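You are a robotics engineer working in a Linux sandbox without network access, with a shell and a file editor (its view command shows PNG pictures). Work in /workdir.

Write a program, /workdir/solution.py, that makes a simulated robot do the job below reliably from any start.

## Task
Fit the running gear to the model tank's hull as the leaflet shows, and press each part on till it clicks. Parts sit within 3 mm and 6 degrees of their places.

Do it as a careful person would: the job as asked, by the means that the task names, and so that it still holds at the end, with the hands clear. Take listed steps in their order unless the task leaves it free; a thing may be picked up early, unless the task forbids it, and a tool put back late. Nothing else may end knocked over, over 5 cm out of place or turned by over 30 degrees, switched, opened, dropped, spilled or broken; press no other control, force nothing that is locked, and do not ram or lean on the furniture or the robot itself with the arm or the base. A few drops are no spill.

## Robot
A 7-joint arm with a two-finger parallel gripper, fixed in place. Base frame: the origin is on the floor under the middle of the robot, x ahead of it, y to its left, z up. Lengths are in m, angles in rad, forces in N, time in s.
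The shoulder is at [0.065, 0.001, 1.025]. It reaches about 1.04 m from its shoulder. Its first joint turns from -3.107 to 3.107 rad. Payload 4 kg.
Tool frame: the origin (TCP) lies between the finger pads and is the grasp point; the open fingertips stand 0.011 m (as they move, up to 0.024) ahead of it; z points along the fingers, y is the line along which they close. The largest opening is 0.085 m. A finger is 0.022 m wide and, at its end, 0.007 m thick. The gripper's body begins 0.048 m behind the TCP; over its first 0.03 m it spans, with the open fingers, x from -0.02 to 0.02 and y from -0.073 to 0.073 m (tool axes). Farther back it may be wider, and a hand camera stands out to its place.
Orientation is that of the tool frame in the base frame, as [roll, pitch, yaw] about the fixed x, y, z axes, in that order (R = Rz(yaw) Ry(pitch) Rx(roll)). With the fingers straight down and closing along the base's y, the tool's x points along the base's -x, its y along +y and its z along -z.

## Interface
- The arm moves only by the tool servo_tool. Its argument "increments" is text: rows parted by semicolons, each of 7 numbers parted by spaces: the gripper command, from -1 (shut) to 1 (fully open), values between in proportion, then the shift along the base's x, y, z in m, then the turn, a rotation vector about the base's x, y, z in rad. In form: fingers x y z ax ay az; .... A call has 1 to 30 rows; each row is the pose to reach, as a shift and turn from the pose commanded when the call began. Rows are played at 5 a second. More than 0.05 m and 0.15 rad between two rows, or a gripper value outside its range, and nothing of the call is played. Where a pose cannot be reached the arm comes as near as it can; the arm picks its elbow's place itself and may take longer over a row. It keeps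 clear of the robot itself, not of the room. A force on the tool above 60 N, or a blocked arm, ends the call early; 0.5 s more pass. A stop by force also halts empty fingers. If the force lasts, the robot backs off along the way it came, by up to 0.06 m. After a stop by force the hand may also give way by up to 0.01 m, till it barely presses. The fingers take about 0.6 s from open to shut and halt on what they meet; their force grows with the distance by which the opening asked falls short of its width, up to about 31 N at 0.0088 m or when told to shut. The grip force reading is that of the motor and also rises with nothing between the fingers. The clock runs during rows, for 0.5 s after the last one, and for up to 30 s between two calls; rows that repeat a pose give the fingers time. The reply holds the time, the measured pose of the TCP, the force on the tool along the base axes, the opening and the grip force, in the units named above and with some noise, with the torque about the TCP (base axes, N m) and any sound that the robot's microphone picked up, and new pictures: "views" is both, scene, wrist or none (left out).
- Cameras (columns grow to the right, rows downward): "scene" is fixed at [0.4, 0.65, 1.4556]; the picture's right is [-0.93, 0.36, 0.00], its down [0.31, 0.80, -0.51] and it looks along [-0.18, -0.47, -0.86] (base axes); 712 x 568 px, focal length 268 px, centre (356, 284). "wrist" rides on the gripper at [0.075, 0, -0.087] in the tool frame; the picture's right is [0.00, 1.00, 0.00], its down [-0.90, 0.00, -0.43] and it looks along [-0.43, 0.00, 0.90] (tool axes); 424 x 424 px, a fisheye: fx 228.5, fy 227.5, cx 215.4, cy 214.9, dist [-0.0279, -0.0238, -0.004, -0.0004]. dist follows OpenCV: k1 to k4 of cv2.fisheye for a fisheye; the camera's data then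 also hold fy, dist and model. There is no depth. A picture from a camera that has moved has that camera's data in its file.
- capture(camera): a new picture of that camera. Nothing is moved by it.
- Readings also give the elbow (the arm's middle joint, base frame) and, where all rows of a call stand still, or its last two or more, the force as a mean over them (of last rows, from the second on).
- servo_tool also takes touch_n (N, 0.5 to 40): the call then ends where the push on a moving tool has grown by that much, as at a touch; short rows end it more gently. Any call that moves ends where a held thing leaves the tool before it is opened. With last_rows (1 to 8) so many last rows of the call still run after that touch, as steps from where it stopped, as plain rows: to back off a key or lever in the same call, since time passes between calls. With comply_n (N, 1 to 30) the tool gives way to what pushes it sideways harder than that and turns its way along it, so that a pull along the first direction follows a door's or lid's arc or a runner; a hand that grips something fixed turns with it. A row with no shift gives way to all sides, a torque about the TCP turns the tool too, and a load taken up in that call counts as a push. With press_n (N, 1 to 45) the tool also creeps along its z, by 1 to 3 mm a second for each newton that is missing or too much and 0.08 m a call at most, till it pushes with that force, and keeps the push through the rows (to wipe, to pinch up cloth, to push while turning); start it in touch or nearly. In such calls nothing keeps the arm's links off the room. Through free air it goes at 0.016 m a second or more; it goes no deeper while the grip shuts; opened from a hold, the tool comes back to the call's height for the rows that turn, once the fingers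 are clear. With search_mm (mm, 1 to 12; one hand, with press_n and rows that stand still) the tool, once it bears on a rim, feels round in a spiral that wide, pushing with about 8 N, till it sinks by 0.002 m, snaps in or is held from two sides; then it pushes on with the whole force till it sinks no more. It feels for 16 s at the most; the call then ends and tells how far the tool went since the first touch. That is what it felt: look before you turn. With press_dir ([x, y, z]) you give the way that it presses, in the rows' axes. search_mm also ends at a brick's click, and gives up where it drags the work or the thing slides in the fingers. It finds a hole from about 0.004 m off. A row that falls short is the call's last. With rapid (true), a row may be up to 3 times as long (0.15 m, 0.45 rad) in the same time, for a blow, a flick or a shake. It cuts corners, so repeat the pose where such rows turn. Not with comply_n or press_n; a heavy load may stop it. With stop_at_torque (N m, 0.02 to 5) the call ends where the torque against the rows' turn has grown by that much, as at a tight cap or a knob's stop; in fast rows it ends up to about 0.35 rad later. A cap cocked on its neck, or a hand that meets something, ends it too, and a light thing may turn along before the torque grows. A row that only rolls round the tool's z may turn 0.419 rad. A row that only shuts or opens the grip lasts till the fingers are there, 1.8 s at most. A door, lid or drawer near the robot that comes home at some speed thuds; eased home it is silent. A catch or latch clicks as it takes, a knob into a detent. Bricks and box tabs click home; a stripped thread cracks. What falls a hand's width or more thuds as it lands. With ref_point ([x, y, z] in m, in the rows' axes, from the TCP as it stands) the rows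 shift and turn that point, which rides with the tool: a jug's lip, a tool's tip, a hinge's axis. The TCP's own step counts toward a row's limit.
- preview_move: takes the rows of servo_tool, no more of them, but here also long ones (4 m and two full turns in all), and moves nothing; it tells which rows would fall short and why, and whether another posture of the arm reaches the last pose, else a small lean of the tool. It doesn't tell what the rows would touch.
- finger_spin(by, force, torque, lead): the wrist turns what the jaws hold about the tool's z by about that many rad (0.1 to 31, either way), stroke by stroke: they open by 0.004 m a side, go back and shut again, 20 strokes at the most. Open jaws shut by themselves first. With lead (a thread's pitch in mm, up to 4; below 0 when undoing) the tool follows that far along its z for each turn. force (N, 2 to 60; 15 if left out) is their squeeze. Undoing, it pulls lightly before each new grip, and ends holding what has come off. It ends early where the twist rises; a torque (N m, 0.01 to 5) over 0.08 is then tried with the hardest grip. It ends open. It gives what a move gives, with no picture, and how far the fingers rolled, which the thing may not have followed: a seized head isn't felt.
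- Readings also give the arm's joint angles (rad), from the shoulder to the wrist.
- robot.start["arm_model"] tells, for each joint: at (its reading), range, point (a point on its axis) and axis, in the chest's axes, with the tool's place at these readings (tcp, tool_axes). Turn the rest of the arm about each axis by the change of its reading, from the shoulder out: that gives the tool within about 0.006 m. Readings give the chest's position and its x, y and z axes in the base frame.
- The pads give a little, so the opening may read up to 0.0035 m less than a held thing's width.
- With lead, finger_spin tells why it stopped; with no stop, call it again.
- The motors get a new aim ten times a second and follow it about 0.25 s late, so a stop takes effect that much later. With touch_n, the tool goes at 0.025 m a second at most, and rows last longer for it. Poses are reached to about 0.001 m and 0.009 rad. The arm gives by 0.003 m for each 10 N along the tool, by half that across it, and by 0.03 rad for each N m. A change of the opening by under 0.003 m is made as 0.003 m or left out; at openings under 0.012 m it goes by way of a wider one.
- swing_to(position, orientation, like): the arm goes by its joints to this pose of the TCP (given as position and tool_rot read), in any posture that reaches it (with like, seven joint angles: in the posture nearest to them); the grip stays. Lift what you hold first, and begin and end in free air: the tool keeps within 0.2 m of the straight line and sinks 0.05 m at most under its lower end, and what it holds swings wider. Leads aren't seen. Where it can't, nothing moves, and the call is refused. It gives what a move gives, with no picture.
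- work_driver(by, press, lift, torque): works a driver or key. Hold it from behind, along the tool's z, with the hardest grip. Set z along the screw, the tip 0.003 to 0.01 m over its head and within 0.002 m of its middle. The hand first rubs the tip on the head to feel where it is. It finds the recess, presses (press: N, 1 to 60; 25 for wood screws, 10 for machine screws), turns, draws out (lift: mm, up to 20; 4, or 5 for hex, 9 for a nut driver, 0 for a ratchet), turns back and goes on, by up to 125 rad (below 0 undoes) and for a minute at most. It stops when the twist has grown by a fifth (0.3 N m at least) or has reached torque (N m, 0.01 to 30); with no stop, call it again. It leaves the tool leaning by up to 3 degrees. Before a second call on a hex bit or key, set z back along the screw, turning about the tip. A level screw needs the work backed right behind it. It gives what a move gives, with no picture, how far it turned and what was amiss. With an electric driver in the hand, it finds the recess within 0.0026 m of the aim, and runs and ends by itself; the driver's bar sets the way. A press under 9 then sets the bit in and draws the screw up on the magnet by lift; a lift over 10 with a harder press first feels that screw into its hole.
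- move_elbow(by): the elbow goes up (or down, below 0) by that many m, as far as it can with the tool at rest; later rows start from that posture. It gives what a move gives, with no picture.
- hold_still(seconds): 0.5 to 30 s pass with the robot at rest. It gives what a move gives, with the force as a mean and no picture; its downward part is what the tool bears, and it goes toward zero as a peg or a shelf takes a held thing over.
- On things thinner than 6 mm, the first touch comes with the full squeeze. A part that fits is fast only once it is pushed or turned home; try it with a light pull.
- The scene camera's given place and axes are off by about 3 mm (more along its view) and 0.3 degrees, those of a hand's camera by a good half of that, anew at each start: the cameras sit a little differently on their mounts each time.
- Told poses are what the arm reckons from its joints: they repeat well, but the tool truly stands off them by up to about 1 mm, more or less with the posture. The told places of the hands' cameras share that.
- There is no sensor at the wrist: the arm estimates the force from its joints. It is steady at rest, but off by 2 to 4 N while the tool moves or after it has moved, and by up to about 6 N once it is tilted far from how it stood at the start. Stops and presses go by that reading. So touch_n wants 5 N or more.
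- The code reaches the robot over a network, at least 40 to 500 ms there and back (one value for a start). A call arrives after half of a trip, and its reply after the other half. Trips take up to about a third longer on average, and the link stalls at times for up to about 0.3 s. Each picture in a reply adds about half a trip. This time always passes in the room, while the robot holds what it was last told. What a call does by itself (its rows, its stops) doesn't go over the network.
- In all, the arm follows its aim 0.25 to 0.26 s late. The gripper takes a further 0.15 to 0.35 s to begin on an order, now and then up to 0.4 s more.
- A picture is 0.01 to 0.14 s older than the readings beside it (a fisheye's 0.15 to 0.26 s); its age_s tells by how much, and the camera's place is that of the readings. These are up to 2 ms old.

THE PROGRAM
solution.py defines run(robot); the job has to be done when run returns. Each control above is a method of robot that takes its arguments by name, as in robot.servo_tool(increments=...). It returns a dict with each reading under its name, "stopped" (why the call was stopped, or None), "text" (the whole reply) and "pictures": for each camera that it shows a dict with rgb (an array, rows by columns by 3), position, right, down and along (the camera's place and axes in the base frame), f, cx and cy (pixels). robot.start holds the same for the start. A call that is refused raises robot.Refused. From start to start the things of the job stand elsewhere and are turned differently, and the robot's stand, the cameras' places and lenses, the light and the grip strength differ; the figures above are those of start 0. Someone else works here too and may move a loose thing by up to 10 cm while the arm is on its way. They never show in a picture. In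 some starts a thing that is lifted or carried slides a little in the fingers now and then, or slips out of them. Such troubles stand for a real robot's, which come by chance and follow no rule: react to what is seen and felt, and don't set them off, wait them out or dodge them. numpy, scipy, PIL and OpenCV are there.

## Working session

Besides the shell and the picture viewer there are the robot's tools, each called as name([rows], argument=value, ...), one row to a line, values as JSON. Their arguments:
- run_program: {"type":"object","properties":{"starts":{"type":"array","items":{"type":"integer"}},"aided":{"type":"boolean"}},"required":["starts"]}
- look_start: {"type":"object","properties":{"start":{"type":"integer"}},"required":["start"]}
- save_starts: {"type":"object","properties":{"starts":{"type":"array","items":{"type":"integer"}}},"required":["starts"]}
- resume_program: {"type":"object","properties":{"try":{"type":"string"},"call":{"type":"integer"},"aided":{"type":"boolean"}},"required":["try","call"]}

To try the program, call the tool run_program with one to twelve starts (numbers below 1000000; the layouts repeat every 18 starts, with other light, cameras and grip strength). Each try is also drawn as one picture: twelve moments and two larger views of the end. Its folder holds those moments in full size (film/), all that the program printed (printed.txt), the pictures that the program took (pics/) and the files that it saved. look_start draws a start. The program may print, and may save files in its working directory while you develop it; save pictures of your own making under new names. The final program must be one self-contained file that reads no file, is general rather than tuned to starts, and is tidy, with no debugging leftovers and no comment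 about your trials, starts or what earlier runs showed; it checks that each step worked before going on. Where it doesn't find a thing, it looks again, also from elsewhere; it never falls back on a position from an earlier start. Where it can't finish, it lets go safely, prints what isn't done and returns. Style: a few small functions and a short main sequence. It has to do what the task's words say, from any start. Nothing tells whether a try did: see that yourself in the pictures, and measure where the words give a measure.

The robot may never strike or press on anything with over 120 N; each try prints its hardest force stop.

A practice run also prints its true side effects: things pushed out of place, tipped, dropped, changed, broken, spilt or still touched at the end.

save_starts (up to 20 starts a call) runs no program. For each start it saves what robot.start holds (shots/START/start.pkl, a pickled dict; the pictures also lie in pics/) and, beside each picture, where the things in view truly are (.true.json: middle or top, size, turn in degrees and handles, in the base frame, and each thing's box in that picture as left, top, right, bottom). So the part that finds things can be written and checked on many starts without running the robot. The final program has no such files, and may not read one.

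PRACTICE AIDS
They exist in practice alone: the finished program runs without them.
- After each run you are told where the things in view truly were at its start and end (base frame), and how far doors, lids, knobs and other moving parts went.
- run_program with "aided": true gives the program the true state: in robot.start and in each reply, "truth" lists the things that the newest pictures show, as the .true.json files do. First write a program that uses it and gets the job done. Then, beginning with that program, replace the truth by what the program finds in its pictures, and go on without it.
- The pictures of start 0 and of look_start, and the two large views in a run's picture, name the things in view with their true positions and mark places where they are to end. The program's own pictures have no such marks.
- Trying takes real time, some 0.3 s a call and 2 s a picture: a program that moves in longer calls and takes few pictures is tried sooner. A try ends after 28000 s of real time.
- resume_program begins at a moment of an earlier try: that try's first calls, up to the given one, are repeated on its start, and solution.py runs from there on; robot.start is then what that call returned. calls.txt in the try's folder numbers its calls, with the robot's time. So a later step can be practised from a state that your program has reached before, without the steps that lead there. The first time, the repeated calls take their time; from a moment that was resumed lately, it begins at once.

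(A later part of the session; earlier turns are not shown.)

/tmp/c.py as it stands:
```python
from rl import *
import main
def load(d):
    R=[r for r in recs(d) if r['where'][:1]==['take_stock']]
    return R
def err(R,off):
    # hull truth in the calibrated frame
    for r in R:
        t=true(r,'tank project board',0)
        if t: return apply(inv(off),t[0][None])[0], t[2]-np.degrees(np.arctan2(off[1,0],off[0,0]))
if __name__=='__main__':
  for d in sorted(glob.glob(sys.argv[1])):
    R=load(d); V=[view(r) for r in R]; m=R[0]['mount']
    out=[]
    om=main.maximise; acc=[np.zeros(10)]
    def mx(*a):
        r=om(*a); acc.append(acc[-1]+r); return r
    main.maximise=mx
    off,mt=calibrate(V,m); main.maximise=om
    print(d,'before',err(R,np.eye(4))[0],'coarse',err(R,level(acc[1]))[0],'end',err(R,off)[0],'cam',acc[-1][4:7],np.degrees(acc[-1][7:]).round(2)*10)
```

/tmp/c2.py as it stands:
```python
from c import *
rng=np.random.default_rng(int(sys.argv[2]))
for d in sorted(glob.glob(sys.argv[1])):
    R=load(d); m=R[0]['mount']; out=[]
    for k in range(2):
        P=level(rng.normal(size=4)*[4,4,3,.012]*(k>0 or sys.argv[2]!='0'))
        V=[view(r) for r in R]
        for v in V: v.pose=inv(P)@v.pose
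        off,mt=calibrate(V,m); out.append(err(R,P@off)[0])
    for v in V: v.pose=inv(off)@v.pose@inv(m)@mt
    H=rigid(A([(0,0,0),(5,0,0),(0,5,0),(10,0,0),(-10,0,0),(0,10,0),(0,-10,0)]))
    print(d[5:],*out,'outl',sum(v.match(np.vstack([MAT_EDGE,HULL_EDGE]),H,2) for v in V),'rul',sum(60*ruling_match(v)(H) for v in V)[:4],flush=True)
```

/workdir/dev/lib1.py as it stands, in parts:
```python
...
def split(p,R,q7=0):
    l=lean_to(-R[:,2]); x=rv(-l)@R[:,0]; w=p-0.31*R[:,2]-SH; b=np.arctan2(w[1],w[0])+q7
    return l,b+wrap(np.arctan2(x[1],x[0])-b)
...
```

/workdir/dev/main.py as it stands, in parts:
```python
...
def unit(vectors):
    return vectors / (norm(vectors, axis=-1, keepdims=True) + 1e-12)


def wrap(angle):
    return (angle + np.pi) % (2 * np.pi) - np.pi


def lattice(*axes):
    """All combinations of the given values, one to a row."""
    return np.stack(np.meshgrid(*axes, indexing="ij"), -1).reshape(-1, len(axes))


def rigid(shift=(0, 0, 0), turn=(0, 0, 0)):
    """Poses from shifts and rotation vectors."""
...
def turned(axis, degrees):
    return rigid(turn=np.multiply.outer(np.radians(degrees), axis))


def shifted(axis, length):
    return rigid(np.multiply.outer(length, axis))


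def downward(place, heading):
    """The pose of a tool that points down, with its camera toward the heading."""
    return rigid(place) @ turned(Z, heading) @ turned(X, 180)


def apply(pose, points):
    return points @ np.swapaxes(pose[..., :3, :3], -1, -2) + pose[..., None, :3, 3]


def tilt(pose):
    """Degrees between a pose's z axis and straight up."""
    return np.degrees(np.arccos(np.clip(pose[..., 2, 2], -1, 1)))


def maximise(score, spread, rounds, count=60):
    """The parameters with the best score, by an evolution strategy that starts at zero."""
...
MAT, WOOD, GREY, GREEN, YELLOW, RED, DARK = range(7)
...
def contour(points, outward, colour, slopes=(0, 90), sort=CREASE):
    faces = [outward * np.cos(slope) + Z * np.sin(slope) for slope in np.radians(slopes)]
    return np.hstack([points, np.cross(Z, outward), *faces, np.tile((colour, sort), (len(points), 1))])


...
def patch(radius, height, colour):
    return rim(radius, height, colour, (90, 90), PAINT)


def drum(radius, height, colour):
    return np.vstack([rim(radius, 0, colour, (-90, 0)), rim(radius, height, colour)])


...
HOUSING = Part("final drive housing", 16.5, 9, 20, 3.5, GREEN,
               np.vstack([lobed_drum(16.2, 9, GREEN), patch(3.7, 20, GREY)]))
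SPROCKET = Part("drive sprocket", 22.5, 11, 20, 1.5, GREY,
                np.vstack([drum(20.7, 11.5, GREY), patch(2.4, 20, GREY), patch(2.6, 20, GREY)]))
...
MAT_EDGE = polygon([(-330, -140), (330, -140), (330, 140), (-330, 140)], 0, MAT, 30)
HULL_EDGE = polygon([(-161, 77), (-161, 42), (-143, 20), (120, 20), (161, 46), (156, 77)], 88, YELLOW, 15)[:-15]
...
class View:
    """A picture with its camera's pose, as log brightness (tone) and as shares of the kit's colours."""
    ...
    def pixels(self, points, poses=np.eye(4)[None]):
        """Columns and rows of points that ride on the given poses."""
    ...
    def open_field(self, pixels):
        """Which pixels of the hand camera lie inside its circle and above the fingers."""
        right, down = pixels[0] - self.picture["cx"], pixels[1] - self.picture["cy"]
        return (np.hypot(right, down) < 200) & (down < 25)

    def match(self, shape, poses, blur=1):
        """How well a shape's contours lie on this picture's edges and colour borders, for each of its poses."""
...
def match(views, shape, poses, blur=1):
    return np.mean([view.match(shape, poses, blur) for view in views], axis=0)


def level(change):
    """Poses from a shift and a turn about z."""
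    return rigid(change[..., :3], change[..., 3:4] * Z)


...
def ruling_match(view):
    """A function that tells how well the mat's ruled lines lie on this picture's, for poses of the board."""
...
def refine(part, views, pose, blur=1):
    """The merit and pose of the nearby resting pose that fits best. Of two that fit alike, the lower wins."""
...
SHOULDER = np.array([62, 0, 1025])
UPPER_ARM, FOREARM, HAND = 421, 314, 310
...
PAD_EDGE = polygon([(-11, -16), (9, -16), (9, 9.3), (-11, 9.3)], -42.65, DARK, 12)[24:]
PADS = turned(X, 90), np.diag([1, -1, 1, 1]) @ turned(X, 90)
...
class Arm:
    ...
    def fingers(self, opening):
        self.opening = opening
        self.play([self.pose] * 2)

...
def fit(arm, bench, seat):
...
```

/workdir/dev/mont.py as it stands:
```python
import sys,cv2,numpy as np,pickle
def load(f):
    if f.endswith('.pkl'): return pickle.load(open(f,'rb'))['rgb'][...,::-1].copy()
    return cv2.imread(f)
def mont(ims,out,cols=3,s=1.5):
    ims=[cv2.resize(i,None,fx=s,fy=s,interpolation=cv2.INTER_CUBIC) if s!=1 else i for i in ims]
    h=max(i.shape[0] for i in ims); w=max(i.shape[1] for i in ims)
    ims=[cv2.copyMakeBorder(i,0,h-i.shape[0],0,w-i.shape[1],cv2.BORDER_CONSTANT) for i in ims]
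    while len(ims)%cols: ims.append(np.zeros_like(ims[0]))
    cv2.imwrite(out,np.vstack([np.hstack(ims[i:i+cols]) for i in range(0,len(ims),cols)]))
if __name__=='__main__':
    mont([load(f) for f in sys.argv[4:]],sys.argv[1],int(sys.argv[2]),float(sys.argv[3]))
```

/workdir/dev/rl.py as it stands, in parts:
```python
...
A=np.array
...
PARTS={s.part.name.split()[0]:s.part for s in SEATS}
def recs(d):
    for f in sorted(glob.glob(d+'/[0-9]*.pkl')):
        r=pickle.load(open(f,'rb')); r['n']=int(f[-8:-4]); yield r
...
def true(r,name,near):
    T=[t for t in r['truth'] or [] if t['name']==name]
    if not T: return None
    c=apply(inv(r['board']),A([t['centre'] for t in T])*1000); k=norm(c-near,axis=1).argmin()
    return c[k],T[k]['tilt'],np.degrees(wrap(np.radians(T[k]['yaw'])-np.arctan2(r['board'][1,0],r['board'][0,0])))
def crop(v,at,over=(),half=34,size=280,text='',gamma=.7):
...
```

```bash
cd /workdir
cat > dev/ed.py <<'EOF'
class E:
    def __enter__(s): s.s=open('/workdir/dev/main.py').read(); return s
    def __exit__(s,t,*a):
        if t is None: open('/workdir/dev/main.py','w').write(s.s)
    def rep(s,a,b):
        assert s.s.count(a)==1,(s.s.count(a),a); s.s=s.s.replace(a,b)
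    def block(s,start,new,indent=''):
        """replace the def/class that begins with `start`"""
        import re
        assert s.s.count('\n'+indent+start)==1,(s.s.count('\n'+indent+start),start)
        i=s.s.index('\n'+indent+start)+1
        m=re.compile(r'\n\n+(?= {0,%d}\S)'%len(indent)).search(s.s,i); j=m.start() if m else len(s.s.rstrip())
        s.s=s.s[:i]+new.strip('\n')+s.s[j:]
EOF
cat > /tmp/e.py <<'EOF'
from ed import E
with E() as e:
    e.block('def calibrate(','''
def calibrate(views, mount):
    """The board's offset and the camera's true pose on the tool, from views of the board and the open fingers."""
    edges = np.vstack([MAT_EDGE, HULL_EDGE])

    def outline(view, boards, _):
        return view.match(edges, boards, blur=2)

    def detail(view, boards, tools):
        return 60 * rulings[view](boards) + sum(0.2 * view.match(PAD_EDGE, tools @ pad) for pad in PADS)

    def mounted(change):
        return rigid(change[..., 4:7]) @ mount @ rigid(turn=change[..., 7:])

    def score(measure, start, step):
        boards, tools = level(start + step), inv(mounted(start + step))
        return sum(measure(view, view.pose @ tools @ mount @ inv(view.pose) @ boards, view.pose @ tools)
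                   for view in views)

    best, rulings = np.zeros(10), {view: ruling_match(view) for view in views}
    # The ruling fits as well a whole line further on, be it by the board's shift or by the camera's.
    hops = lattice(*2 * [range(-10, 11, 5)], 0, 0, *2 * [(-5, 0, 5)], 0, 0, 0, 0)
    for measure, board, camera in ((outline, 4, 0), (detail, 1.5, 1.5), (detail, 1, 1), (detail, 0.5, 0.5)):
        spread = np.repeat((board, board / 400, camera, camera / 400), (3, 1, 3, 3))
        best += maximise(partial(score, measure, best), spread, 25, 96)
        best += hops[np.argmax(score(outline, best, hops) + score(detail, best, hops))]
    return level(best), mounted(best)
''')
EOF
dev/py /tmp/e.py; sed -i "s/^    print(d\[5:\].*/    print(d[5:],*out,(mt-m)[:3,3],'outl',sum(v.match(np.vstack([MAT_EDGE,HULL_EDGE]),H,2) for v in V)[0].round(2),flush=True)/" /tmp/c2.py;  (dev/py /tmp/c2.py 'runs/00[78]*' 0 > /tmp/o0 &  dev/py /tmp/c2.py 'runs/00[78]*' 1 > /tmp/o1; wait); paste /tmp/o0 <(cut -c11-46 /tmp/o1)
```

```text
007_start0 [-0.3  0.9  1.4] [-0.3  0.9  1.3] [-0.5  0.9 -4.8] outl 3.49	 [-0.3  0.9  1.4] [-0.4  0.9  1.4] [
007_start17 [-0.3  0.4  1.3] [-0.2  0.4  1.2] [-2.  -0.4 -3.2] outl 3.54	7 [-0.3  0.4  1.2] [-0.2  0.4  1.2] 
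007_start8 [ 0.   6.  -1.5] [0.1 0.9 1.6] [-1.8  2.  -0.8] outl 3.77	 [0.1 0.9 1.7] [0.1 0.9 1.7] [-1.7  
008_start10 [ 0.1 -0.2  1.2] [ 0.1 -0.2  1.2] [-1.3  1.   0.8] outl 3.87	0 [ 0.1 -0.3  1.1] [ 0.1 -0.2  1.1] 
008_start11 [-0.4  0.3  1.1] [4.5 0.4 4.3] [4.  4.4 3.1] outl 3.25	1 [-0.5  0.3  1.2] [-0.4  0.3  1.2] 
008_start12 [-0.   0.5  1.4] [-0.   0.5  1.4] [ 1.1  1.8 -4.3] outl 3.38	2 [-0.   0.5  1.4] [-0.   0.5  1.4] 
008_start13 [-0.6  0.6  0.6] [-0.6  0.6  0.6] [-2.4  1.3 -2.3] outl 3.66	3 [-0.6  0.6  0.6] [-0.6  0.6  0.6] 
008_start14 [-0.2  0.4  1.1] [-0.2  0.4  1.1] [-3.   2.7  1.9] outl 3.92	4 [-0.3  0.4  1.1] [-0.2  0.4  1.1] 
008_start16 [-0.1  0.2  1.4] [-0.1  0.2  1.3] [ 0.2 -0.3 -2.3] outl 3.75	6 [-0.1  0.2  1.4] [-0.1  0.1  1.3] 
008_start2 [-1.1  0.2  1. ] [-1.1  0.2  1. ] [-3.1 -0.8  0.6] outl 3.56	 [-1.1  0.2  0.9] [-1.1  0.2  0.9] [
008_start3 [-0.3 -0.6  1.8] [-0.3 -0.6  1.9] [ 0.8  1.  -2.1] outl 3.8	 [-0.3 -0.6  1.8] [-0.3 -0.6  1.8] [
008_start4 [-0.3  0.3  1. ] [-0.3  0.3  1. ] [ 0.2 -1.1 -0.8] outl 4.01	 [-0.3  0.2  0.9] [-0.3  0.2  1. ] [
008_start6 [0.2 0.9 1.2] [0.2 1.  1.2] [-3.5  0.5  0.7] outl 3.68	 [0.2 0.9 1.2] [0.2 0.9 1.2] [-3.5  
008_start7 [ 0.7 -0.1  1.5] [ 0.7 -0.1  1.5] [ 1.2  0.3 -0.8] outl 3.99	 [ 0.6 -0.1  1.5] [ 0.6 -0.1  1.5] [
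008_start9 [-0.4  0.4  0.6] [-0.4  0.4  0.6] [-2.  -0.1  0.1] outl 3.62	 [-0.4  0.3  0.6] [-0.4  0.4  0.6] [
```

```bash
cd /workdir && cat > /tmp/e.py <<'EOF'
from ed import E
with E() as e:
    e.block('def calibrate(','''
def calibrate(views, mount):
    """The board's offset and the camera's true pose on the tool, from views of the board and the open fingers.

    The outlines of the mat and the hull tell which ruled line is which; the ruled lines then give the fine fit.
    """
    edges, rulings = np.vstack([MAT_EDGE, HULL_EDGE]), [ruling_match(view) for view in views]

    def mounted(change):
        return mount @ rigid(change[..., 4:7], change[..., 7:])

    def score(blur, start, step):
        total = -2000 * np.square((start + step)[:, 7:]).sum(1)
        for view, ruling in zip(views, rulings):
            tools = view.pose @ inv(mounted(start + step))
            boards = tools @ mount @ inv(view.pose) @ level(start + step)
            total += view.match(edges, boards, blur) if blur else 60 * ruling(boards)
            total += sum(0.2 * view.match(PAD_EDGE, tools @ pad, max(blur, 1)) for pad in PADS)
        return total

    best = np.zeros(10)
    for blur, board, camera in ((3, 4, 0), (3, 2, 2), (1.5, 1, 1), (0, 0.7, 0.7), (0, 0.5, 0.5)):
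        spread = np.repeat((board, board / 400, camera, camera / 400), (3, 1, 3, 3))
        best += maximise(partial(score, blur, best), spread, 25, 96)
    return level(best), mounted(best)
''')
EOF
dev/py /tmp/e.py; cat > /tmp/c2.py <<'EOF'
from c import *
rng=np.random.default_rng(int(sys.argv[2]))
om=main.maximise
def mx(*a):
    r=om(*a); acc.append(acc[-1]+r); return r
main.maximise=mx
for d in sorted(glob.glob(sys.argv[1])):
    R=load(d); m=R[0]['mount']; out=[]
    for k in range(int(sys.argv[3]) if len(sys.argv)>3 else 2):
        P=level(rng.normal(size=4)*[4,4,3,.012]*(k>0 or sys.argv[2]!='0'))
        V=[view(r) for r in R]; acc=[np.zeros(10)]
        for v in V: v.pose=inv(P)@v.pose
        off,mt=calibrate(V,m); out+=['c',err(R,P@level(acc[3]))[0],err(R,P@off)[0]]
    print(d[5:],*out,flush=True)
EOF
(dev/py /tmp/c2.py 'runs/00[78]*' 0 > /tmp/o0 &  dev/py /tmp/c2.py 'runs/00[78]*' 1 > /tmp/o1; wait); paste /tmp/o0 <(cut -d' ' -f2- /tmp/o1) | sed 's/  */ /g'
```

```text
007_start0 c [0. 0.6 4.1] [-0.3 0.9 1.4] c [0. 0.6 4.1] [-0.3 0.9 1.3]	c [0. 0.6 4.1] [-0.3 0.9 1.4] c [0. 0.6 4.1] [-0.4 0.9 1.4]
007_start17 c [-0.2 0.3 3.6] [-0.2 0.4 1.3] c [-0.2 0.2 3.6] [-0.2 0.4 1.2]	c [-0.2 0.3 3.7] [-0.3 0.4 1.2] c [-0.2 0.3 3.7] [-0.2 0.4 1.2]
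007_start8 c [0.5 0.7 3.6] [0.1 0.9 1.6] c [0.4 0.6 3.6] [0.1 0.9 1.6]	c [0.4 0.7 3.6] [0.1 0.9 1.7] c [0.5 0.6 3.6] [0.1 0.9 1.7]
008_start10 c [ 0.3 -0.4 3.4] [ 0.1 -0.2 1.1] c [ 0.3 -0.4 3.4] [ 0.1 -0.2 1.1]	c [ 0.3 -0.4 3.3] [ 0.1 -0.2 1.1] c [ 0.3 -0.4 3.4] [ 0.1 -0.2 1.1]
008_start11 c [-0.2 0.1 3.3] [-0.4 0.3 1. ] c [-0.2 0.1 3.3] [-0.4 0.3 1.1]	c [-0.2 0.1 3.3] [-0.4 0.3 1. ] c [-0.2 0.2 3.4] [-0.4 0.3 1.1]
008_start12 c [0.3 0.3 4.7] [-0. 0.5 1.5] c [0.3 0.3 4.7] [-0. 0.5 1.4]	c [0.3 0.3 4.7] [-0. 0.5 1.4] c [0.3 0.3 4.7] [-0. 0.5 1.5]
008_start13 c [-0.4 0.5 2.9] [-0.6 0.6 0.7] c [-0.4 0.4 2.9] [-0.6 0.6 0.7]	c [-0.4 0.4 2.9] [-0.6 0.6 0.7] c [-0.4 0.4 2.9] [-0.6 0.6 0.7]
008_start14 c [-0. 0.3 3.2] [-0.2 0.4 1. ] c [-0. 0.3 3.2] [-0.2 0.4 1. ]	c [-0. 0.3 3.2] [-0.3 0.4 1. ] c [0. 0.3 3.2] [-0.2 0.4 1.1]
008_start16 c [ 0.3 -0.1 3.2] [-0.1 0.2 1.3] c [ 0.2 -0.1 3.2] [-0.1 0.2 1.3]	c [ 0.3 -0.1 3.2] [-0.1 0.2 1.3] c [ 0.3 -0.1 3.2] [-0.1 0.1 1.3]
008_start2 c [-0.8 -0.1 3.2] [-1.1 0.2 0.9] c [-0.8 -0.1 3.2] [-1.1 0.2 0.9]	c [-0.8 -0.1 3.2] [-1.1 0.2 0.9] c [-0.8 -0. 3.3] [-1.1 0.2 0.9]
008_start3 c [-0.1 -0.8 3.3] [-0.3 -0.6 1.8] c [-0.1 -0.8 3.3] [-0.3 -0.6 1.8]	c [-0.1 -0.8 3.3] [-0.3 -0.6 1.8] c [-0.1 -0.8 3.3] [-0.3 -0.6 1.8]
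008_start4 c [-0. -0.1 2.7] [-0.3 0.2 0.8] c [-0. -0.1 2.6] [-0.3 0.3 0.9]	c [-0. -0.1 2.7] [-0.3 0.2 0.8] c [-0. -0.1 2.6] [-0.3 0.2 0.8]
008_start6 c [0.5 0.9 3.1] [0.2 0.9 1.1] c [0.4 1. 3.1] [0.2 1. 1.1]	c [0.4 0.9 3.1] [0.2 0.9 1.2] c [0.5 0.9 3.1] [0.2 0.9 1.1]
008_start7 c [ 0.9 -0.3 3. ] [ 0.7 -0.1 1.5] c [ 0.9 -0.4 3. ] [ 0.7 -0.1 1.5]	c [ 0.9 -0.4 3.1] [ 0.6 -0.1 1.5] c [ 0.9 -0.4 3.1] [ 0.6 -0.1 1.5]
008_start9 c [-0.1 0.2 2.6] [-0.4 0.4 0.6] c [-0.1 0.2 2.7] [-0.4 0.4 0.6]	c [-0.1 0.2 2.7] [-0.4 0.3 0.6] c [-0.1 0.1 2.6] [-0.4 0.4 0.5]
```

```bash
cd /workdir && cat > /tmp/s.py <<'EOF'
from rl import *
ims=[]
for d in sorted(glob.glob('runs/00[78]*')):
    for r in recs(d):
        if r['where'] and r['where'][-1]=='pick:drive':
            t=true(r,'drive sprocket',r['pose'][:3,3]); v=view(r)
            ims.append(crop(v,t[0],text='%s %d yaw%.0f t%d'%(d[5:],r['n'],t[2],t[1]),size=300)); break
mont(ims[:10],'v/a.png',5,1)
EOF
dev/py /tmp/s.py
```

```text
(no output)
```

View /workdir/v/a.png

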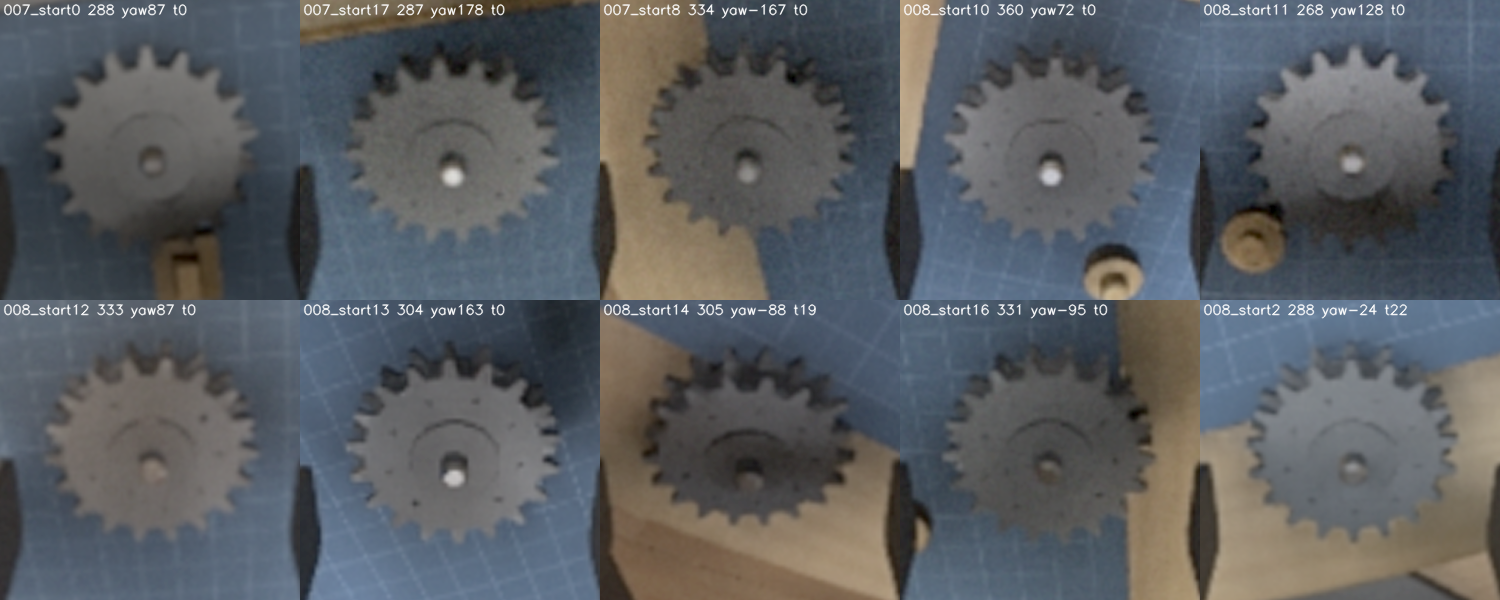

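```bash
cd /workdir && cat > dev/picks.py <<'EOF'
from rl import *
def picks(pat,keys=None):
    """(dir, part, inspect records, close record)"""
    for d in sorted(glob.glob(pat)):
        if d.endswith('008_start6'): continue
        ins=[]
        for r in recs(d):
            w=r['where']
            if w and w[-1]=='inspect': ins=(ins+[r])[-3:]
            elif w and w[-1].startswith('pick:') and r['width']>2*PARTS[w[-1][5:]].radius+5:
                k=w[-1][5:]
                if keys is None or k in keys: yield d,PARTS[k],ins,r
def mid(p,P): return (P@rigid((-5.3*(p is HOUSING),0,p.height/2)))[:3,3]
EOF
cat > /tmp/s.py <<'EOF'
from picks import *
import main
def toothed(root,tip,height,colour):
    body=drum(root,height,colour)
    out=turned(Z,np.arange(0,360,10))[:,:3,0]
    rad=np.resize((tip,root),36)[:,None]
    return np.vstack([contour(out*rad,out,colour,(-90,0)),contour(out*rad+Z*height,out,colour)])
pin=[patch(2.4,20,GREY),patch(2.6,20,GREY)]
V={'old':SPROCKET.shape,'teeth':np.vstack([toothed(19.3,22.5,11.5,GREY),pin[0]]),'root':np.vstack([drum(19.5,11.5,GREY),*pin])}
for d,p,ins,c in picks('runs/00[78]*',['drive']):
    t=true(ins[-1],p.name,c['pose'][:3,3]); t2=true(c,p.name,c['pose'][:3,3]); vs=[view(r) for r in ins]; cv=view(c); row=[]
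    if 'start16' in d and c['n']>340: continue
    for k,sh in V.items():
        q=p._replace(shape=sh); main.HOUSING=q if k=='teeth' else HOUSING
        seeds=rigid(t[0])@turned(Z,np.arange(0,360,45))@turned(Y,20*(t[1]>5))@shifted(Z,-6)
        P=max((refine(q,vs,refine(q,vs,s,2.5)[1]) for s in seeds),key=lambda x:x[0])[1]
        Q=refine(q,[*vs,cv,cv],P)[1]
        row.append('%s %.2f %s t%.0f c %.2f %.2f %.2f'%(k,match(vs,sh,P[None])[0],(mid(p,Q)-t[0])[:2],tilt(Q),*[cv.match(sh,Q[None],b)[0] for b in (1,2,3)]))
    print(d[5:],'t%d'%t[1],'moved%.0f'%norm(t[0]-t2[0]),' | '.join(row))
EOF
dev/py /tmp/s.py
```

```text
007_start0 t0 moved0 old 0.52 [ 0.1 -0.6] t3 c 0.39 0.49 0.53 | teeth 0.52 [-0.4  0.2] t2 c 0.36 0.51 0.60 | root 0.45 [0.2 0.3] t0 c 0.32 0.40 0.47
007_start17 t0 moved0 old 0.51 [-0.5 -0.2] t2 c 0.49 0.61 0.68 | teeth 0.51 [-0.3 -0.6] t5 c 0.52 0.67 0.73 | root 0.45 [-0.4 -0.1] t4 c 0.46 0.57 0.61
007_start17 t0 moved0 old 0.52 [-0.4  0.2] t2 c 0.44 0.58 0.63 | teeth 0.52 [-0.4  0.2] t4 c 0.47 0.61 0.68 | root 0.45 [-0.3  0.8] t2 c 0.40 0.52 0.57
007_start17 t0 moved0 old 0.52 [-0.4 -0.2] t2 c 0.48 0.61 0.67 | teeth 0.52 [-0.4 -0.6] t5 c 0.52 0.65 0.72 | root 0.45 [-0.5 -0.4] t2 c 0.45 0.55 0.59
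007_start8 t0 moved0 old 0.53 [-0.2  0. ] t2 c 0.44 0.59 0.65 | teeth 0.53 [-0.3  0.4] t4 c 0.51 0.64 0.68 | root 0.47 [-0.1  0. ] t3 c 0.42 0.54 0.59
008_start10 t0 moved0 old 0.54 [0.5 0.5] t1 c 0.45 0.57 0.62 | teeth 0.54 [0.4 0.4] t3 c 0.47 0.63 0.68 | root 0.47 [0.5 0.5] t3 c 0.42 0.52 0.58
008_start11 t0 moved0 old 0.53 [ 0.3 -0.5] t2 c 0.52 0.63 0.68 | teeth 0.55 [0.  0.3] t3 c 0.48 0.62 0.69 | root 0.46 [0.2 0.1] t2 c 0.44 0.55 0.59
008_start11 t0 moved0 old 0.53 [ 0.3 -0.1] t2 c 0.46 0.58 0.62 | teeth 0.54 [0.  0.5] t3 c 0.48 0.63 0.68 | root 0.46 [0.4 0.2] t3 c 0.42 0.52 0.57
008_start12 t0 moved0 old 0.47 [0.3 0.7] t2 c 0.27 0.40 0.47 | teeth 0.47 [0.3 0.7] t4 c 0.35 0.47 0.52 | root 0.41 [0.3 0.6] t4 c 0.28 0.36 0.40
008_start12 t0 moved0 old 0.46 [-1.   0.2] t1 c 0.36 0.52 0.58 | teeth 0.48 [-0.8 -0.4] t4 c 0.40 0.56 0.62 | root 0.41 [-0.7  0.1] t1 c 0.34 0.44 0.51
008_start13 t0 moved0 old 0.55 [-0.6 -0.7] t2 c 0.46 0.58 0.64 | teeth 0.56 [-0.3 -0.5] t4 c 0.50 0.66 0.70 | root 0.48 [-0.6 -0.7] t3 c 0.44 0.54 0.62
008_start14 t19 moved0 old 0.45 [-0.3  0.4] t18 c 0.43 0.57 0.63 | teeth 0.47 [-0.3  0.1] t18 c 0.48 0.62 0.67 | root 0.41 [-0.4  0.4] t16 c 0.42 0.57 0.63
008_start14 t0 moved0 old 0.53 [1.1 0.9] t1 c 0.39 0.52 0.58 | teeth 0.53 [0.8 0.9] t5 c 0.44 0.59 0.65 | root 0.46 [1.  0.9] t3 c 0.37 0.47 0.52
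008_start16 t0 moved0 old 0.52 [ 0.5 -0.3] t2 c 0.27 0.36 0.42 | teeth 0.52 [-0.1 -0. ] t4 c 0.35 0.47 0.52 | root 0.44 [ 1.3 -1.1] t0 c 0.28 0.35 0.39
008_start2 t22 moved0 old 0.44 [ 0.2 -0.7] t20 c 0.31 0.42 0.49 | teeth 0.45 [ 0.3 -0.6] t18 c 0.40 0.51 0.57 | root 0.40 [ 0.4 -0.6] t16 c 0.31 0.40 0.47
008_start2 t22 moved0 old 0.42 [0.2 0.2] t21 c 0.48 0.62 0.68 | teeth 0.44 [ 0.4 -0.6] t26 c 0.57 0.71 0.74 | root 0.39 [-0.1 -0.4] t19 c 0.43 0.54 0.60
008_start4 t0 moved0 old 0.57 [0.2 0.4] t1 c 0.45 0.56 0.63 | teeth 0.59 [ 0.2 -0. ] t4 c 0.51 0.63 0.65 | root 0.49 [0.4 0.1] t2 c 0.46 0.54 0.57
008_start7 t27 moved0 old 0.47 [-0.1  0.4] t27 c 0.51 0.62 0.65 | teeth 0.49 [-0.6 -0.3] t30 c 0.52 0.68 0.71 | root 0.45 [-0.4 -0.6] t22 c 0.45 0.53 0.57
008_start9 t27 moved0 old 0.44 [0.1 1.3] t23 c 0.59 0.71 0.77 | teeth 0.45 [-0.3  0.8] t23 c 0.57 0.73 0.78 | root 0.41 [-0.7  1. ] t21 c 0.58 0.72 0.76
008_start9 t0 moved0 old 0.50 [ 0.2 -0.5] t0 c 0.32 0.45 0.50 | teeth 0.50 [-0.2 -0.3] t3 c 0.39 0.55 0.61 | root 0.43 [-0.1  0. ] t2 c 0.32 0.43 0.47
008_start9 t0 moved0 old 0.50 [-0.5 -0.4] t2 c 0.40 0.52 0.58 | teeth 0.50 [-0.2 -0.4] t4 c 0.46 0.61 0.66 | root 0.43 [-0.3 -0.6] t2 c 0.39 0.50 0.53
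```

```bash
cd /workdir && cat > /tmp/hf.py <<'EOF'
from rl import *
out=[]
for d in sorted(glob.glob('runs/00[78]*')):
    if d.endswith('start6'): continue
    R=list(recs(d)); S=[r for r in R if r['where'][:1]==['take_stock']]; last=R[-1]
    V=[View(r['pic'],inv(last['board'])@r['board']@r['pose']@last['mount'],r['white']) for r in S]
    V=[v for v in V if v.open_field(v.pixels(HULL_EDGE[:,:3])).mean()>.3]
    c=np.zeros(4); row=[]
    for blur in (3,1):
        c=c+maximise(lambda x:match(V,HULL_EDGE,level(c+x),blur),A([1,1,0,.006])*blur,14); row.append(A([c[0],c[1],c[3]*150]))
    t=[true(r,'tank hull',0) for r in R[len(S)+2:]]; t=[x for x in t if x][0]
    print(d[5:],len(V),*row,'true',t[0][:2]-(0,46),'%.2f'%match(V,HULL_EDGE,level(c)[None])[0]); out.append(row[1][:2]-(t[0][:2]-(0,46)))
print(np.mean(out,0),np.std(out,0))
EOF
dev/py /tmp/hf.py; cat > /tmp/sl.py <<'EOF'
from rl import *
E={}
for d in sorted(glob.glob(sys.argv[1])):
    if d.endswith('008_start6'): continue
    log=open(d+'/log.txt').read().split('\n')
    for r in recs(d):
        if r['where'] and r['where'][-1].startswith('press_on'):
            key=r['where'][-1].split(':')[1]; p=PARTS[key]; t=true(r,p.name,r['pose'][:3,3])
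            k=[j for j,l in enumerate(log) if l.startswith('   #%d '%r['n'])][0]
            hold=A([float(x) for x in [l for l in log[:k] if l.startswith('pick (')][-1].split('[')[1].split(']')[0].split()])
            H=inv(r['pose'])@rigid(t[0])@turned(Z,t[2])@rigid((5.3*(p is HOUSING),0,-p.height/2))
            P=rigid(apply(r['pose'],hold[None])[0]); v=view(r)
            G=lattice(np.arange(-1,1.1,.5),np.arange(-1,1.1,.5),np.arange(-10,3,.5))
            s=v.match(p.shape,rigid(G)@P,2)-.02*np.square(G[:,:2]).sum(1); b=G[s.argmax()]
            E.setdefault(key,[]).append((-b[2],H[2,3]-hold[2]+.4,s.max()))
for k,e in E.items():
    e=A(e); x=e[:,0]-e[:,1]; print(k,len(e),'err mean %.1f sd %.1f max %.1f minscore %.2f'%(x.mean(),x.std(),abs(x).max(),e[:,2].min()),'est range',e[:,0].min(),e[:,0].max(),e[(e[:,1]>1.8)|(e[:,0]>2),:2].tolist().__repr__()[:0],*e[(e[:,1]>1.8)|(e[:,0]>2),:2])
EOF
dev/py /tmp/sl.py 'runs/008*'
```

```text
007_start0 3 [0.1 0.6 0.2] [-0.1  0.1 -0.1] true [-0.3  0.1] 0.36
007_start17 3 [-0.1  0.3 -0. ] [0.1 0.7 0.3] true [-0.2 -0.4] 0.37
007_start8 3 [-0.8  0.7 -1. ] [0.5 0.8 0.8] true [0.2 0.9] 0.41
008_start10 3 [ 1.5 -0.   1.4] [0.4 0.5 0.5] true [-0.6 -0.3] 0.42
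008_start11 3 [0.3 0.6 0.2] [0.6 0.5 0.7] true [0.3 0.3] 0.43
008_start12 3 [0.1 0.5 0.5] [-0.1  0.9  0.5] true [-0.   0.5] 0.36
008_start13 3 [-0.9  1.  -0.3] [-0.1  0.7  0.2] true [-0.6 -0.2] 0.39
008_start14 3 [0.2 0.1 0.1] [-0.7  0.5 -0.4] true [-0.3 -0.4] 0.45
008_start16 3 [0.  0.4 0.2] [-0.5  0.8 -0.3] true [-0.1  0.2] 0.41
008_start2 3 [0.4 0.5 0.7] [0.2 0.5 0.5] true [-1.2  0.2] 0.45
008_start3 3 [-0.4  0.1  0.4] [-0.1  0.1  0.6] true [-0.3 -1.4] 0.40
008_start4 3 [0.3 1.  0.7] [0.3 0.8 0.6] true [-0.3 -0.5] 0.49
008_start7 3 [0.8 0.3 1.1] [-0.4  0.8 -0.2] true [0.7 0.5] 0.47
008_start9 3 [0.8 0.2 0.5] [0.5 0.3 0.4] true [-0.4  0.4] 0.45
[0.3 0.6] [0.6 0.5]
inner 44 err mean -0.4 sd 0.7 max 1.8 minscore 0.73 est range -1.5 4.0  [4.  3.3] [2.5 2.8]
outer 44 err mean -0.2 sd 0.8 max 1.9 minscore 0.68 est range -1.5 4.5  [4.5 5.2]
idler 11 err mean -0.8 sd 0.7 max 1.8 minscore 0.60 est range -1.5 0.5 
final 22 err mean -0.7 sd 0.6 max 1.7 minscore 0.61 est range -1.5 0.5 
drive 8 err mean -1.7 sd 0.7 max 3.0 minscore 0.50 est range -2.0 -0.0  [-0.   2.1]
sprocket 8 err mean -0.4 sd 0.6 max 1.1 minscore 0.71 est range -0.5 2.5  [2.5 2.3]
```

```bash
cd /workdir && cat > /tmp/r.py <<'EOF'
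from rl import *
S={}
for d in sorted(glob.glob(sys.argv[1])):
    if d.endswith('008_start6'): continue
    log=[l for l in open(d+'/log.txt').read().split('\n') if not l.startswith('   #')]
    for j,l in enumerate(log):
        m=re.match(r'recognise \(.*?\) (\w+) .*?\[(.*?)\] t(\d+)>.* s([\d.]+) TRUE \[(.*?)\] t(\d+)',l)
        if m:
            k,a,t,s,b,tt=m.groups(); a,b=A(a.split(),float),A(b.split(),float)
            c=re.match(r'shows.*\] t(\d+)',log[j+3]) if j+3<len(log) and log[j+2].startswith('choose') else None
            if norm(a-b)>4 or float(s)<.44: print('  ',d[5:],l[16:],log[j+1][12:17])
            else: S.setdefault(k,[]).append((int(tt),int(t),int(c.group(1)) if c else -1,float(s)))
for k,v in S.items():
    f=A([x for x in v if x[0]==0]); print(k,'flat n%d max tilt %d/%d'%(len(f),f[:,1].max(),f[:,2].max()),'score %.2f..%.2f'%(min(x[3] for x in v),max(x[3] for x in v)),' '.join('%d:%d/%d'%x[:3] for x in sorted(v) if x[0] or x[1]>4))
EOF
dev/py /tmp/r.py 'runs/00[78]*'
```

```text
   008_start2 drive sprocket [ 202.8 -151.7    6.2] t21>-91 h-177 s0.43 TRUE [ 202.1 -151.4    6. ] t22 yaw-24 True 
   008_start2 drive sprocket [ 203.  -151.5    6.6] t19>-90 h0 s0.43 TRUE [ 202.1 -151.4    6. ] t22 yaw-24 True 
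inner flat n57 max tilt 3/2 score 0.60..0.74 
outer flat n44 max tilt 5/4 score 0.58..0.72 0:5/4 9:2/7 10:9/9 10:10/10 10:10/10 14:13/14 16:16/15 16:16/17 16:17/18 17:17/16 17:17/17 17:17/18 17:18/16 18:18/18 19:20/18 22:23/21 22:23/22 22:23/25 23:24/20
idler flat n13 max tilt 3/5 score 0.56..0.73 27:28/27 29:31/31 30:31/31
final flat n32 max tilt 1/2 score 0.59..0.74 22:22/20 22:22/21 25:25/25
drive flat n20 max tilt 3/3 score 0.44..0.56 19:20/18 27:22/28 27:24/23
sprocket flat n11 max tilt 24/7 score 0.63..0.74 0:5/0 0:24/0 90:70/69
```

```bash
cd /workdir && cat > /tmp/b.py <<'EOF'
from rl import *
class F: pass
out=[]
for d in sorted(glob.glob('runs/008*')):
    log=open(d+'/log.txt').read().split('\n'); q={}
    for l in log:
        m=re.match(r'   #(\d+) .* q \[(.*)\]',l)
        if m: q[int(m.group(1))]=A(m.group(2).split(),float)
    row=[]
    for r in recs(d):
        x,y,z,o=(r['board']@r['pose'])[:3].T
        w=o-HAND*z-SHOULDER; s=norm(w); h=unit(np.cross(Z,w))
        dip=np.arccos(np.clip((FOREARM**2+s**2-UPPER_ARM**2)/(2*FOREARM*s),-1,1)); f=Rotation.from_rotvec(h*dip).apply(unit(w))
        row.append((q[r['n']][1],np.arctan2(np.cross(f,z)@h,f@z),np.arccos(f@z),s))
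    Q=A(list(q.values())); print(d[5:],'q6 min %.1f max %.1f q7 max %.1f q3 %.1f'%(Q[:,1].min(),Q[:,1].max(),abs(Q[:,2]).max(),abs(Q[:,0]).max()),*A(sorted(row)[:3]))
EOF
dev/py /tmp/b.py; python - <<'EOF'
import pickle,glob
f=sorted(glob.glob('/workdir/shots/*/start.pkl'))[0]
s=pickle.load(open(f,'rb')); print([j['range'] for j in s['arm_model']['joints']] if 'joints' in s['arm_model'] else s['arm_model'])
EOF
```

```text
008_start10 q6 min 0.4 max 1.6 q7 max 2.4 q3 0.6 [  0.6   0.6   0.6 438.4] [  0.7   0.7   0.7 455.6] [  0.8   0.7   0.7 512.2]
008_start11 q6 min -0.1 max 1.7 q7 max 2.4 q3 0.9 [ -0.   -0.    0.  282.1] [  0.4   0.4   0.4 325.9] [  0.5   0.4   0.4 348.4]
008_start12 q6 min 0.1 max 1.6 q7 max 2.5 q3 0.5 [  0.3   0.3   0.3 271.3] [  0.3   0.3   0.3 299.9] [  0.4   0.4   0.4 324.7]
008_start13 q6 min 0.1 max 1.7 q7 max 2.4 q3 1.1 [  0.1   0.1   0.4 362. ] [  0.2  -0.    0.3 290.1] [  0.5   0.5   0.5 360.8]
008_start14 q6 min 0.2 max 1.6 q7 max 2.6 q3 0.6 [  0.2   0.2   0.3 271.8] [  0.4   0.4   0.4 330.8] [  0.5   0.4   0.4 352.4]
008_start16 q6 min 0.5 max 1.8 q7 max 2.5 q3 0.9 [  0.5   0.5   0.5 361.6] [  0.5   0.5   0.5 361.9] [  0.5   0.5   0.5 363.1]
008_start2 q6 min 0.1 max 1.6 q7 max 2.2 q3 0.6 [  0.1   0.1   0.2 354.2] [  0.3   0.1   0.2 364. ] [  0.7   0.7   0.7 484.3]
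008_start3 q6 min 0.3 max 1.6 q7 max 2.9 q3 0.6 [  0.4   0.4   0.4 312.3] [  0.5   0.4   0.4 341. ] [  0.6   0.3   0.7 330.8]
008_start4 q6 min 0.1 max 1.6 q7 max 2.9 q3 1.3 [  0.2   0.2   0.2 320.2] [  0.3   0.2   0.3 270.4] [  0.4   0.4   0.4 315.5]
008_start6 q6 min 0.7 max 1.6 q7 max 2.3 q3 0.4 [  0.8   0.8   0.8 504.3] [  0.8   0.8   0.8 504.8] [  0.8   0.8   0.8 505. ]
008_start7 q6 min -0.4 max 1.5 q7 max 3.0 q3 0.8 [ -0.2  -0.1   0.2 263.2] [  0.    0.    0.3 264. ] [  0.1   0.    0.1 271.1]
008_start9 q6 min 0.1 max 1.6 q7 max 2.6 q3 0.8 [  0.2   0.2   0.4 308.5] [  0.3   0.3   0.3 268.9] [  0.3   0.3   0.3 269.1]
{'at': [1.69716, 0.15673, -0.01414, 1.44182, 0.00209, 1.54252, 1.43065], 'range': [[-3.05433, 3.05433], [-2.19911, 2.19911], [-3.05433, 3.05433], [0.03491, 2.53073], [-3.05433, 3.05433], [-2.04204, 2.04204], [-3.05433, 3.05433]], 'point': [[0.06, 0.0, -0.1284], [0.0653, 0.0007, 0.0], [0.0675, 0.0341, 0.2078], [0.0571, 0.0658, 0.4156], [0.0216, 0.2712, 0.4099], [0.0066, 0.376, 0.4069], [0.0064, 0.376, 0.2395]], 'axis': [[0.0, 0.0, 1.0], [-0.992, -0.126, 0.0], [0.0197, -0.1549, -0.9877], [-0.9902, -0.1399, 0.0022], [0.1399, -0.9898, 0.0277], [-0.9902, -0.1399, 0.0001], [0.0002, -0.0005, 1.0]], 'slides': [False, False, False, False, False, False, False], 'tcp': [0.0064, 0.3761, 0.0974], 'tool_axes': [[-1.0, -0.0002, 0.0002], [-0.0002, 1.0, 0.0005], [-0.0002, 0.0005, -1.0]]}
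```

```bash
cd /workdir && cat > /tmp/b.py <<'EOF'
from rl import *
row=[]
for d in sorted(glob.glob('runs/008*')):
    log=open(d+'/log.txt').read().split('\n'); B=list(recs(d))[-1]['board']
    for l in log[20:]:
        m=re.match(r'   #(\d+) .*servo \[(.*?)\] t(\d+)>(-?\d+) h(-?\d+) .* q \[(.*)\]',l)
        if not m or int(m.group(3))<8: continue
        q=A(m.group(6).split(),float); t,a,h=map(float,m.groups()[2:5])
        P=rigid(A(m.group(2).split(),float))@turned(turned(Z,a+90)[:3,0],t)@downward((0,0,0),h)
        x,y,z,o=(B@P)[:3].T
        w=o-HAND*z-SHOULDER; s=norm(w); h=unit(np.cross(Z,w))
        dip=np.arccos(np.clip((FOREARM**2+s**2-UPPER_ARM**2)/(2*FOREARM*s),-1,1)); f=Rotation.from_rotvec(h*dip).apply(unit(w))
        row.append([q[2],q[0]]+[wrap(np.arctan2(x@g,-y@g)-q[2]) for g in (np.cross(f,z)+k*h for k in (0,.15,.4,1,100))])
row=A(row); print(len(row),(row[:,2:].std(0)*100),abs(row[:,2:]).max(0)); print(row[np.argsort(-abs(row[:,0]))[:40:3]])
EOF
dev/py /tmp/b.py
```

```text
406 [75.4 57.2 47.1 43.6 47.6] [3.1 2.8 2.1 1.7 2. ]
[[ 3.   0.4 -3.  -2.5 -1.9 -1.5 -1.3]
 [ 3.   0.4 -3.  -2.5 -1.9 -1.5 -1.3]
 [ 3.   0.4 -3.  -2.5 -1.9 -1.5 -1.3]
 [ 3.   0.4 -3.  -2.5 -1.9 -1.5 -1.3]
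 [ 3.   0.4 -3.  -2.5 -1.9 -1.5 -1.3]
 [-2.9  0.4 -0.2  0.   0.3  0.6  1.2]
 [-2.8  0.2 -0.1  0.1  0.3  0.7  1.2]
 [-2.7  0.2 -0.1  0.1  0.3  0.5  1. ]
 [-2.5  0.2 -0.1 -0.1 -0.1 -0.1 -0.1]
 [-2.3  0.2 -0.1  0.   0.1  0.3  0.6]
 [-2.3  0.2 -0.  -0.  -0.  -0.  -0. ]
 [-2.3  0.5 -0.1 -0.1 -0.1 -0.1 -0.1]
 [-2.3  0.5 -0.1 -0.1 -0.1 -0.1 -0.1]
 [-2.2  0.3 -0.  -0.  -0.  -0.  -0. ]]
```

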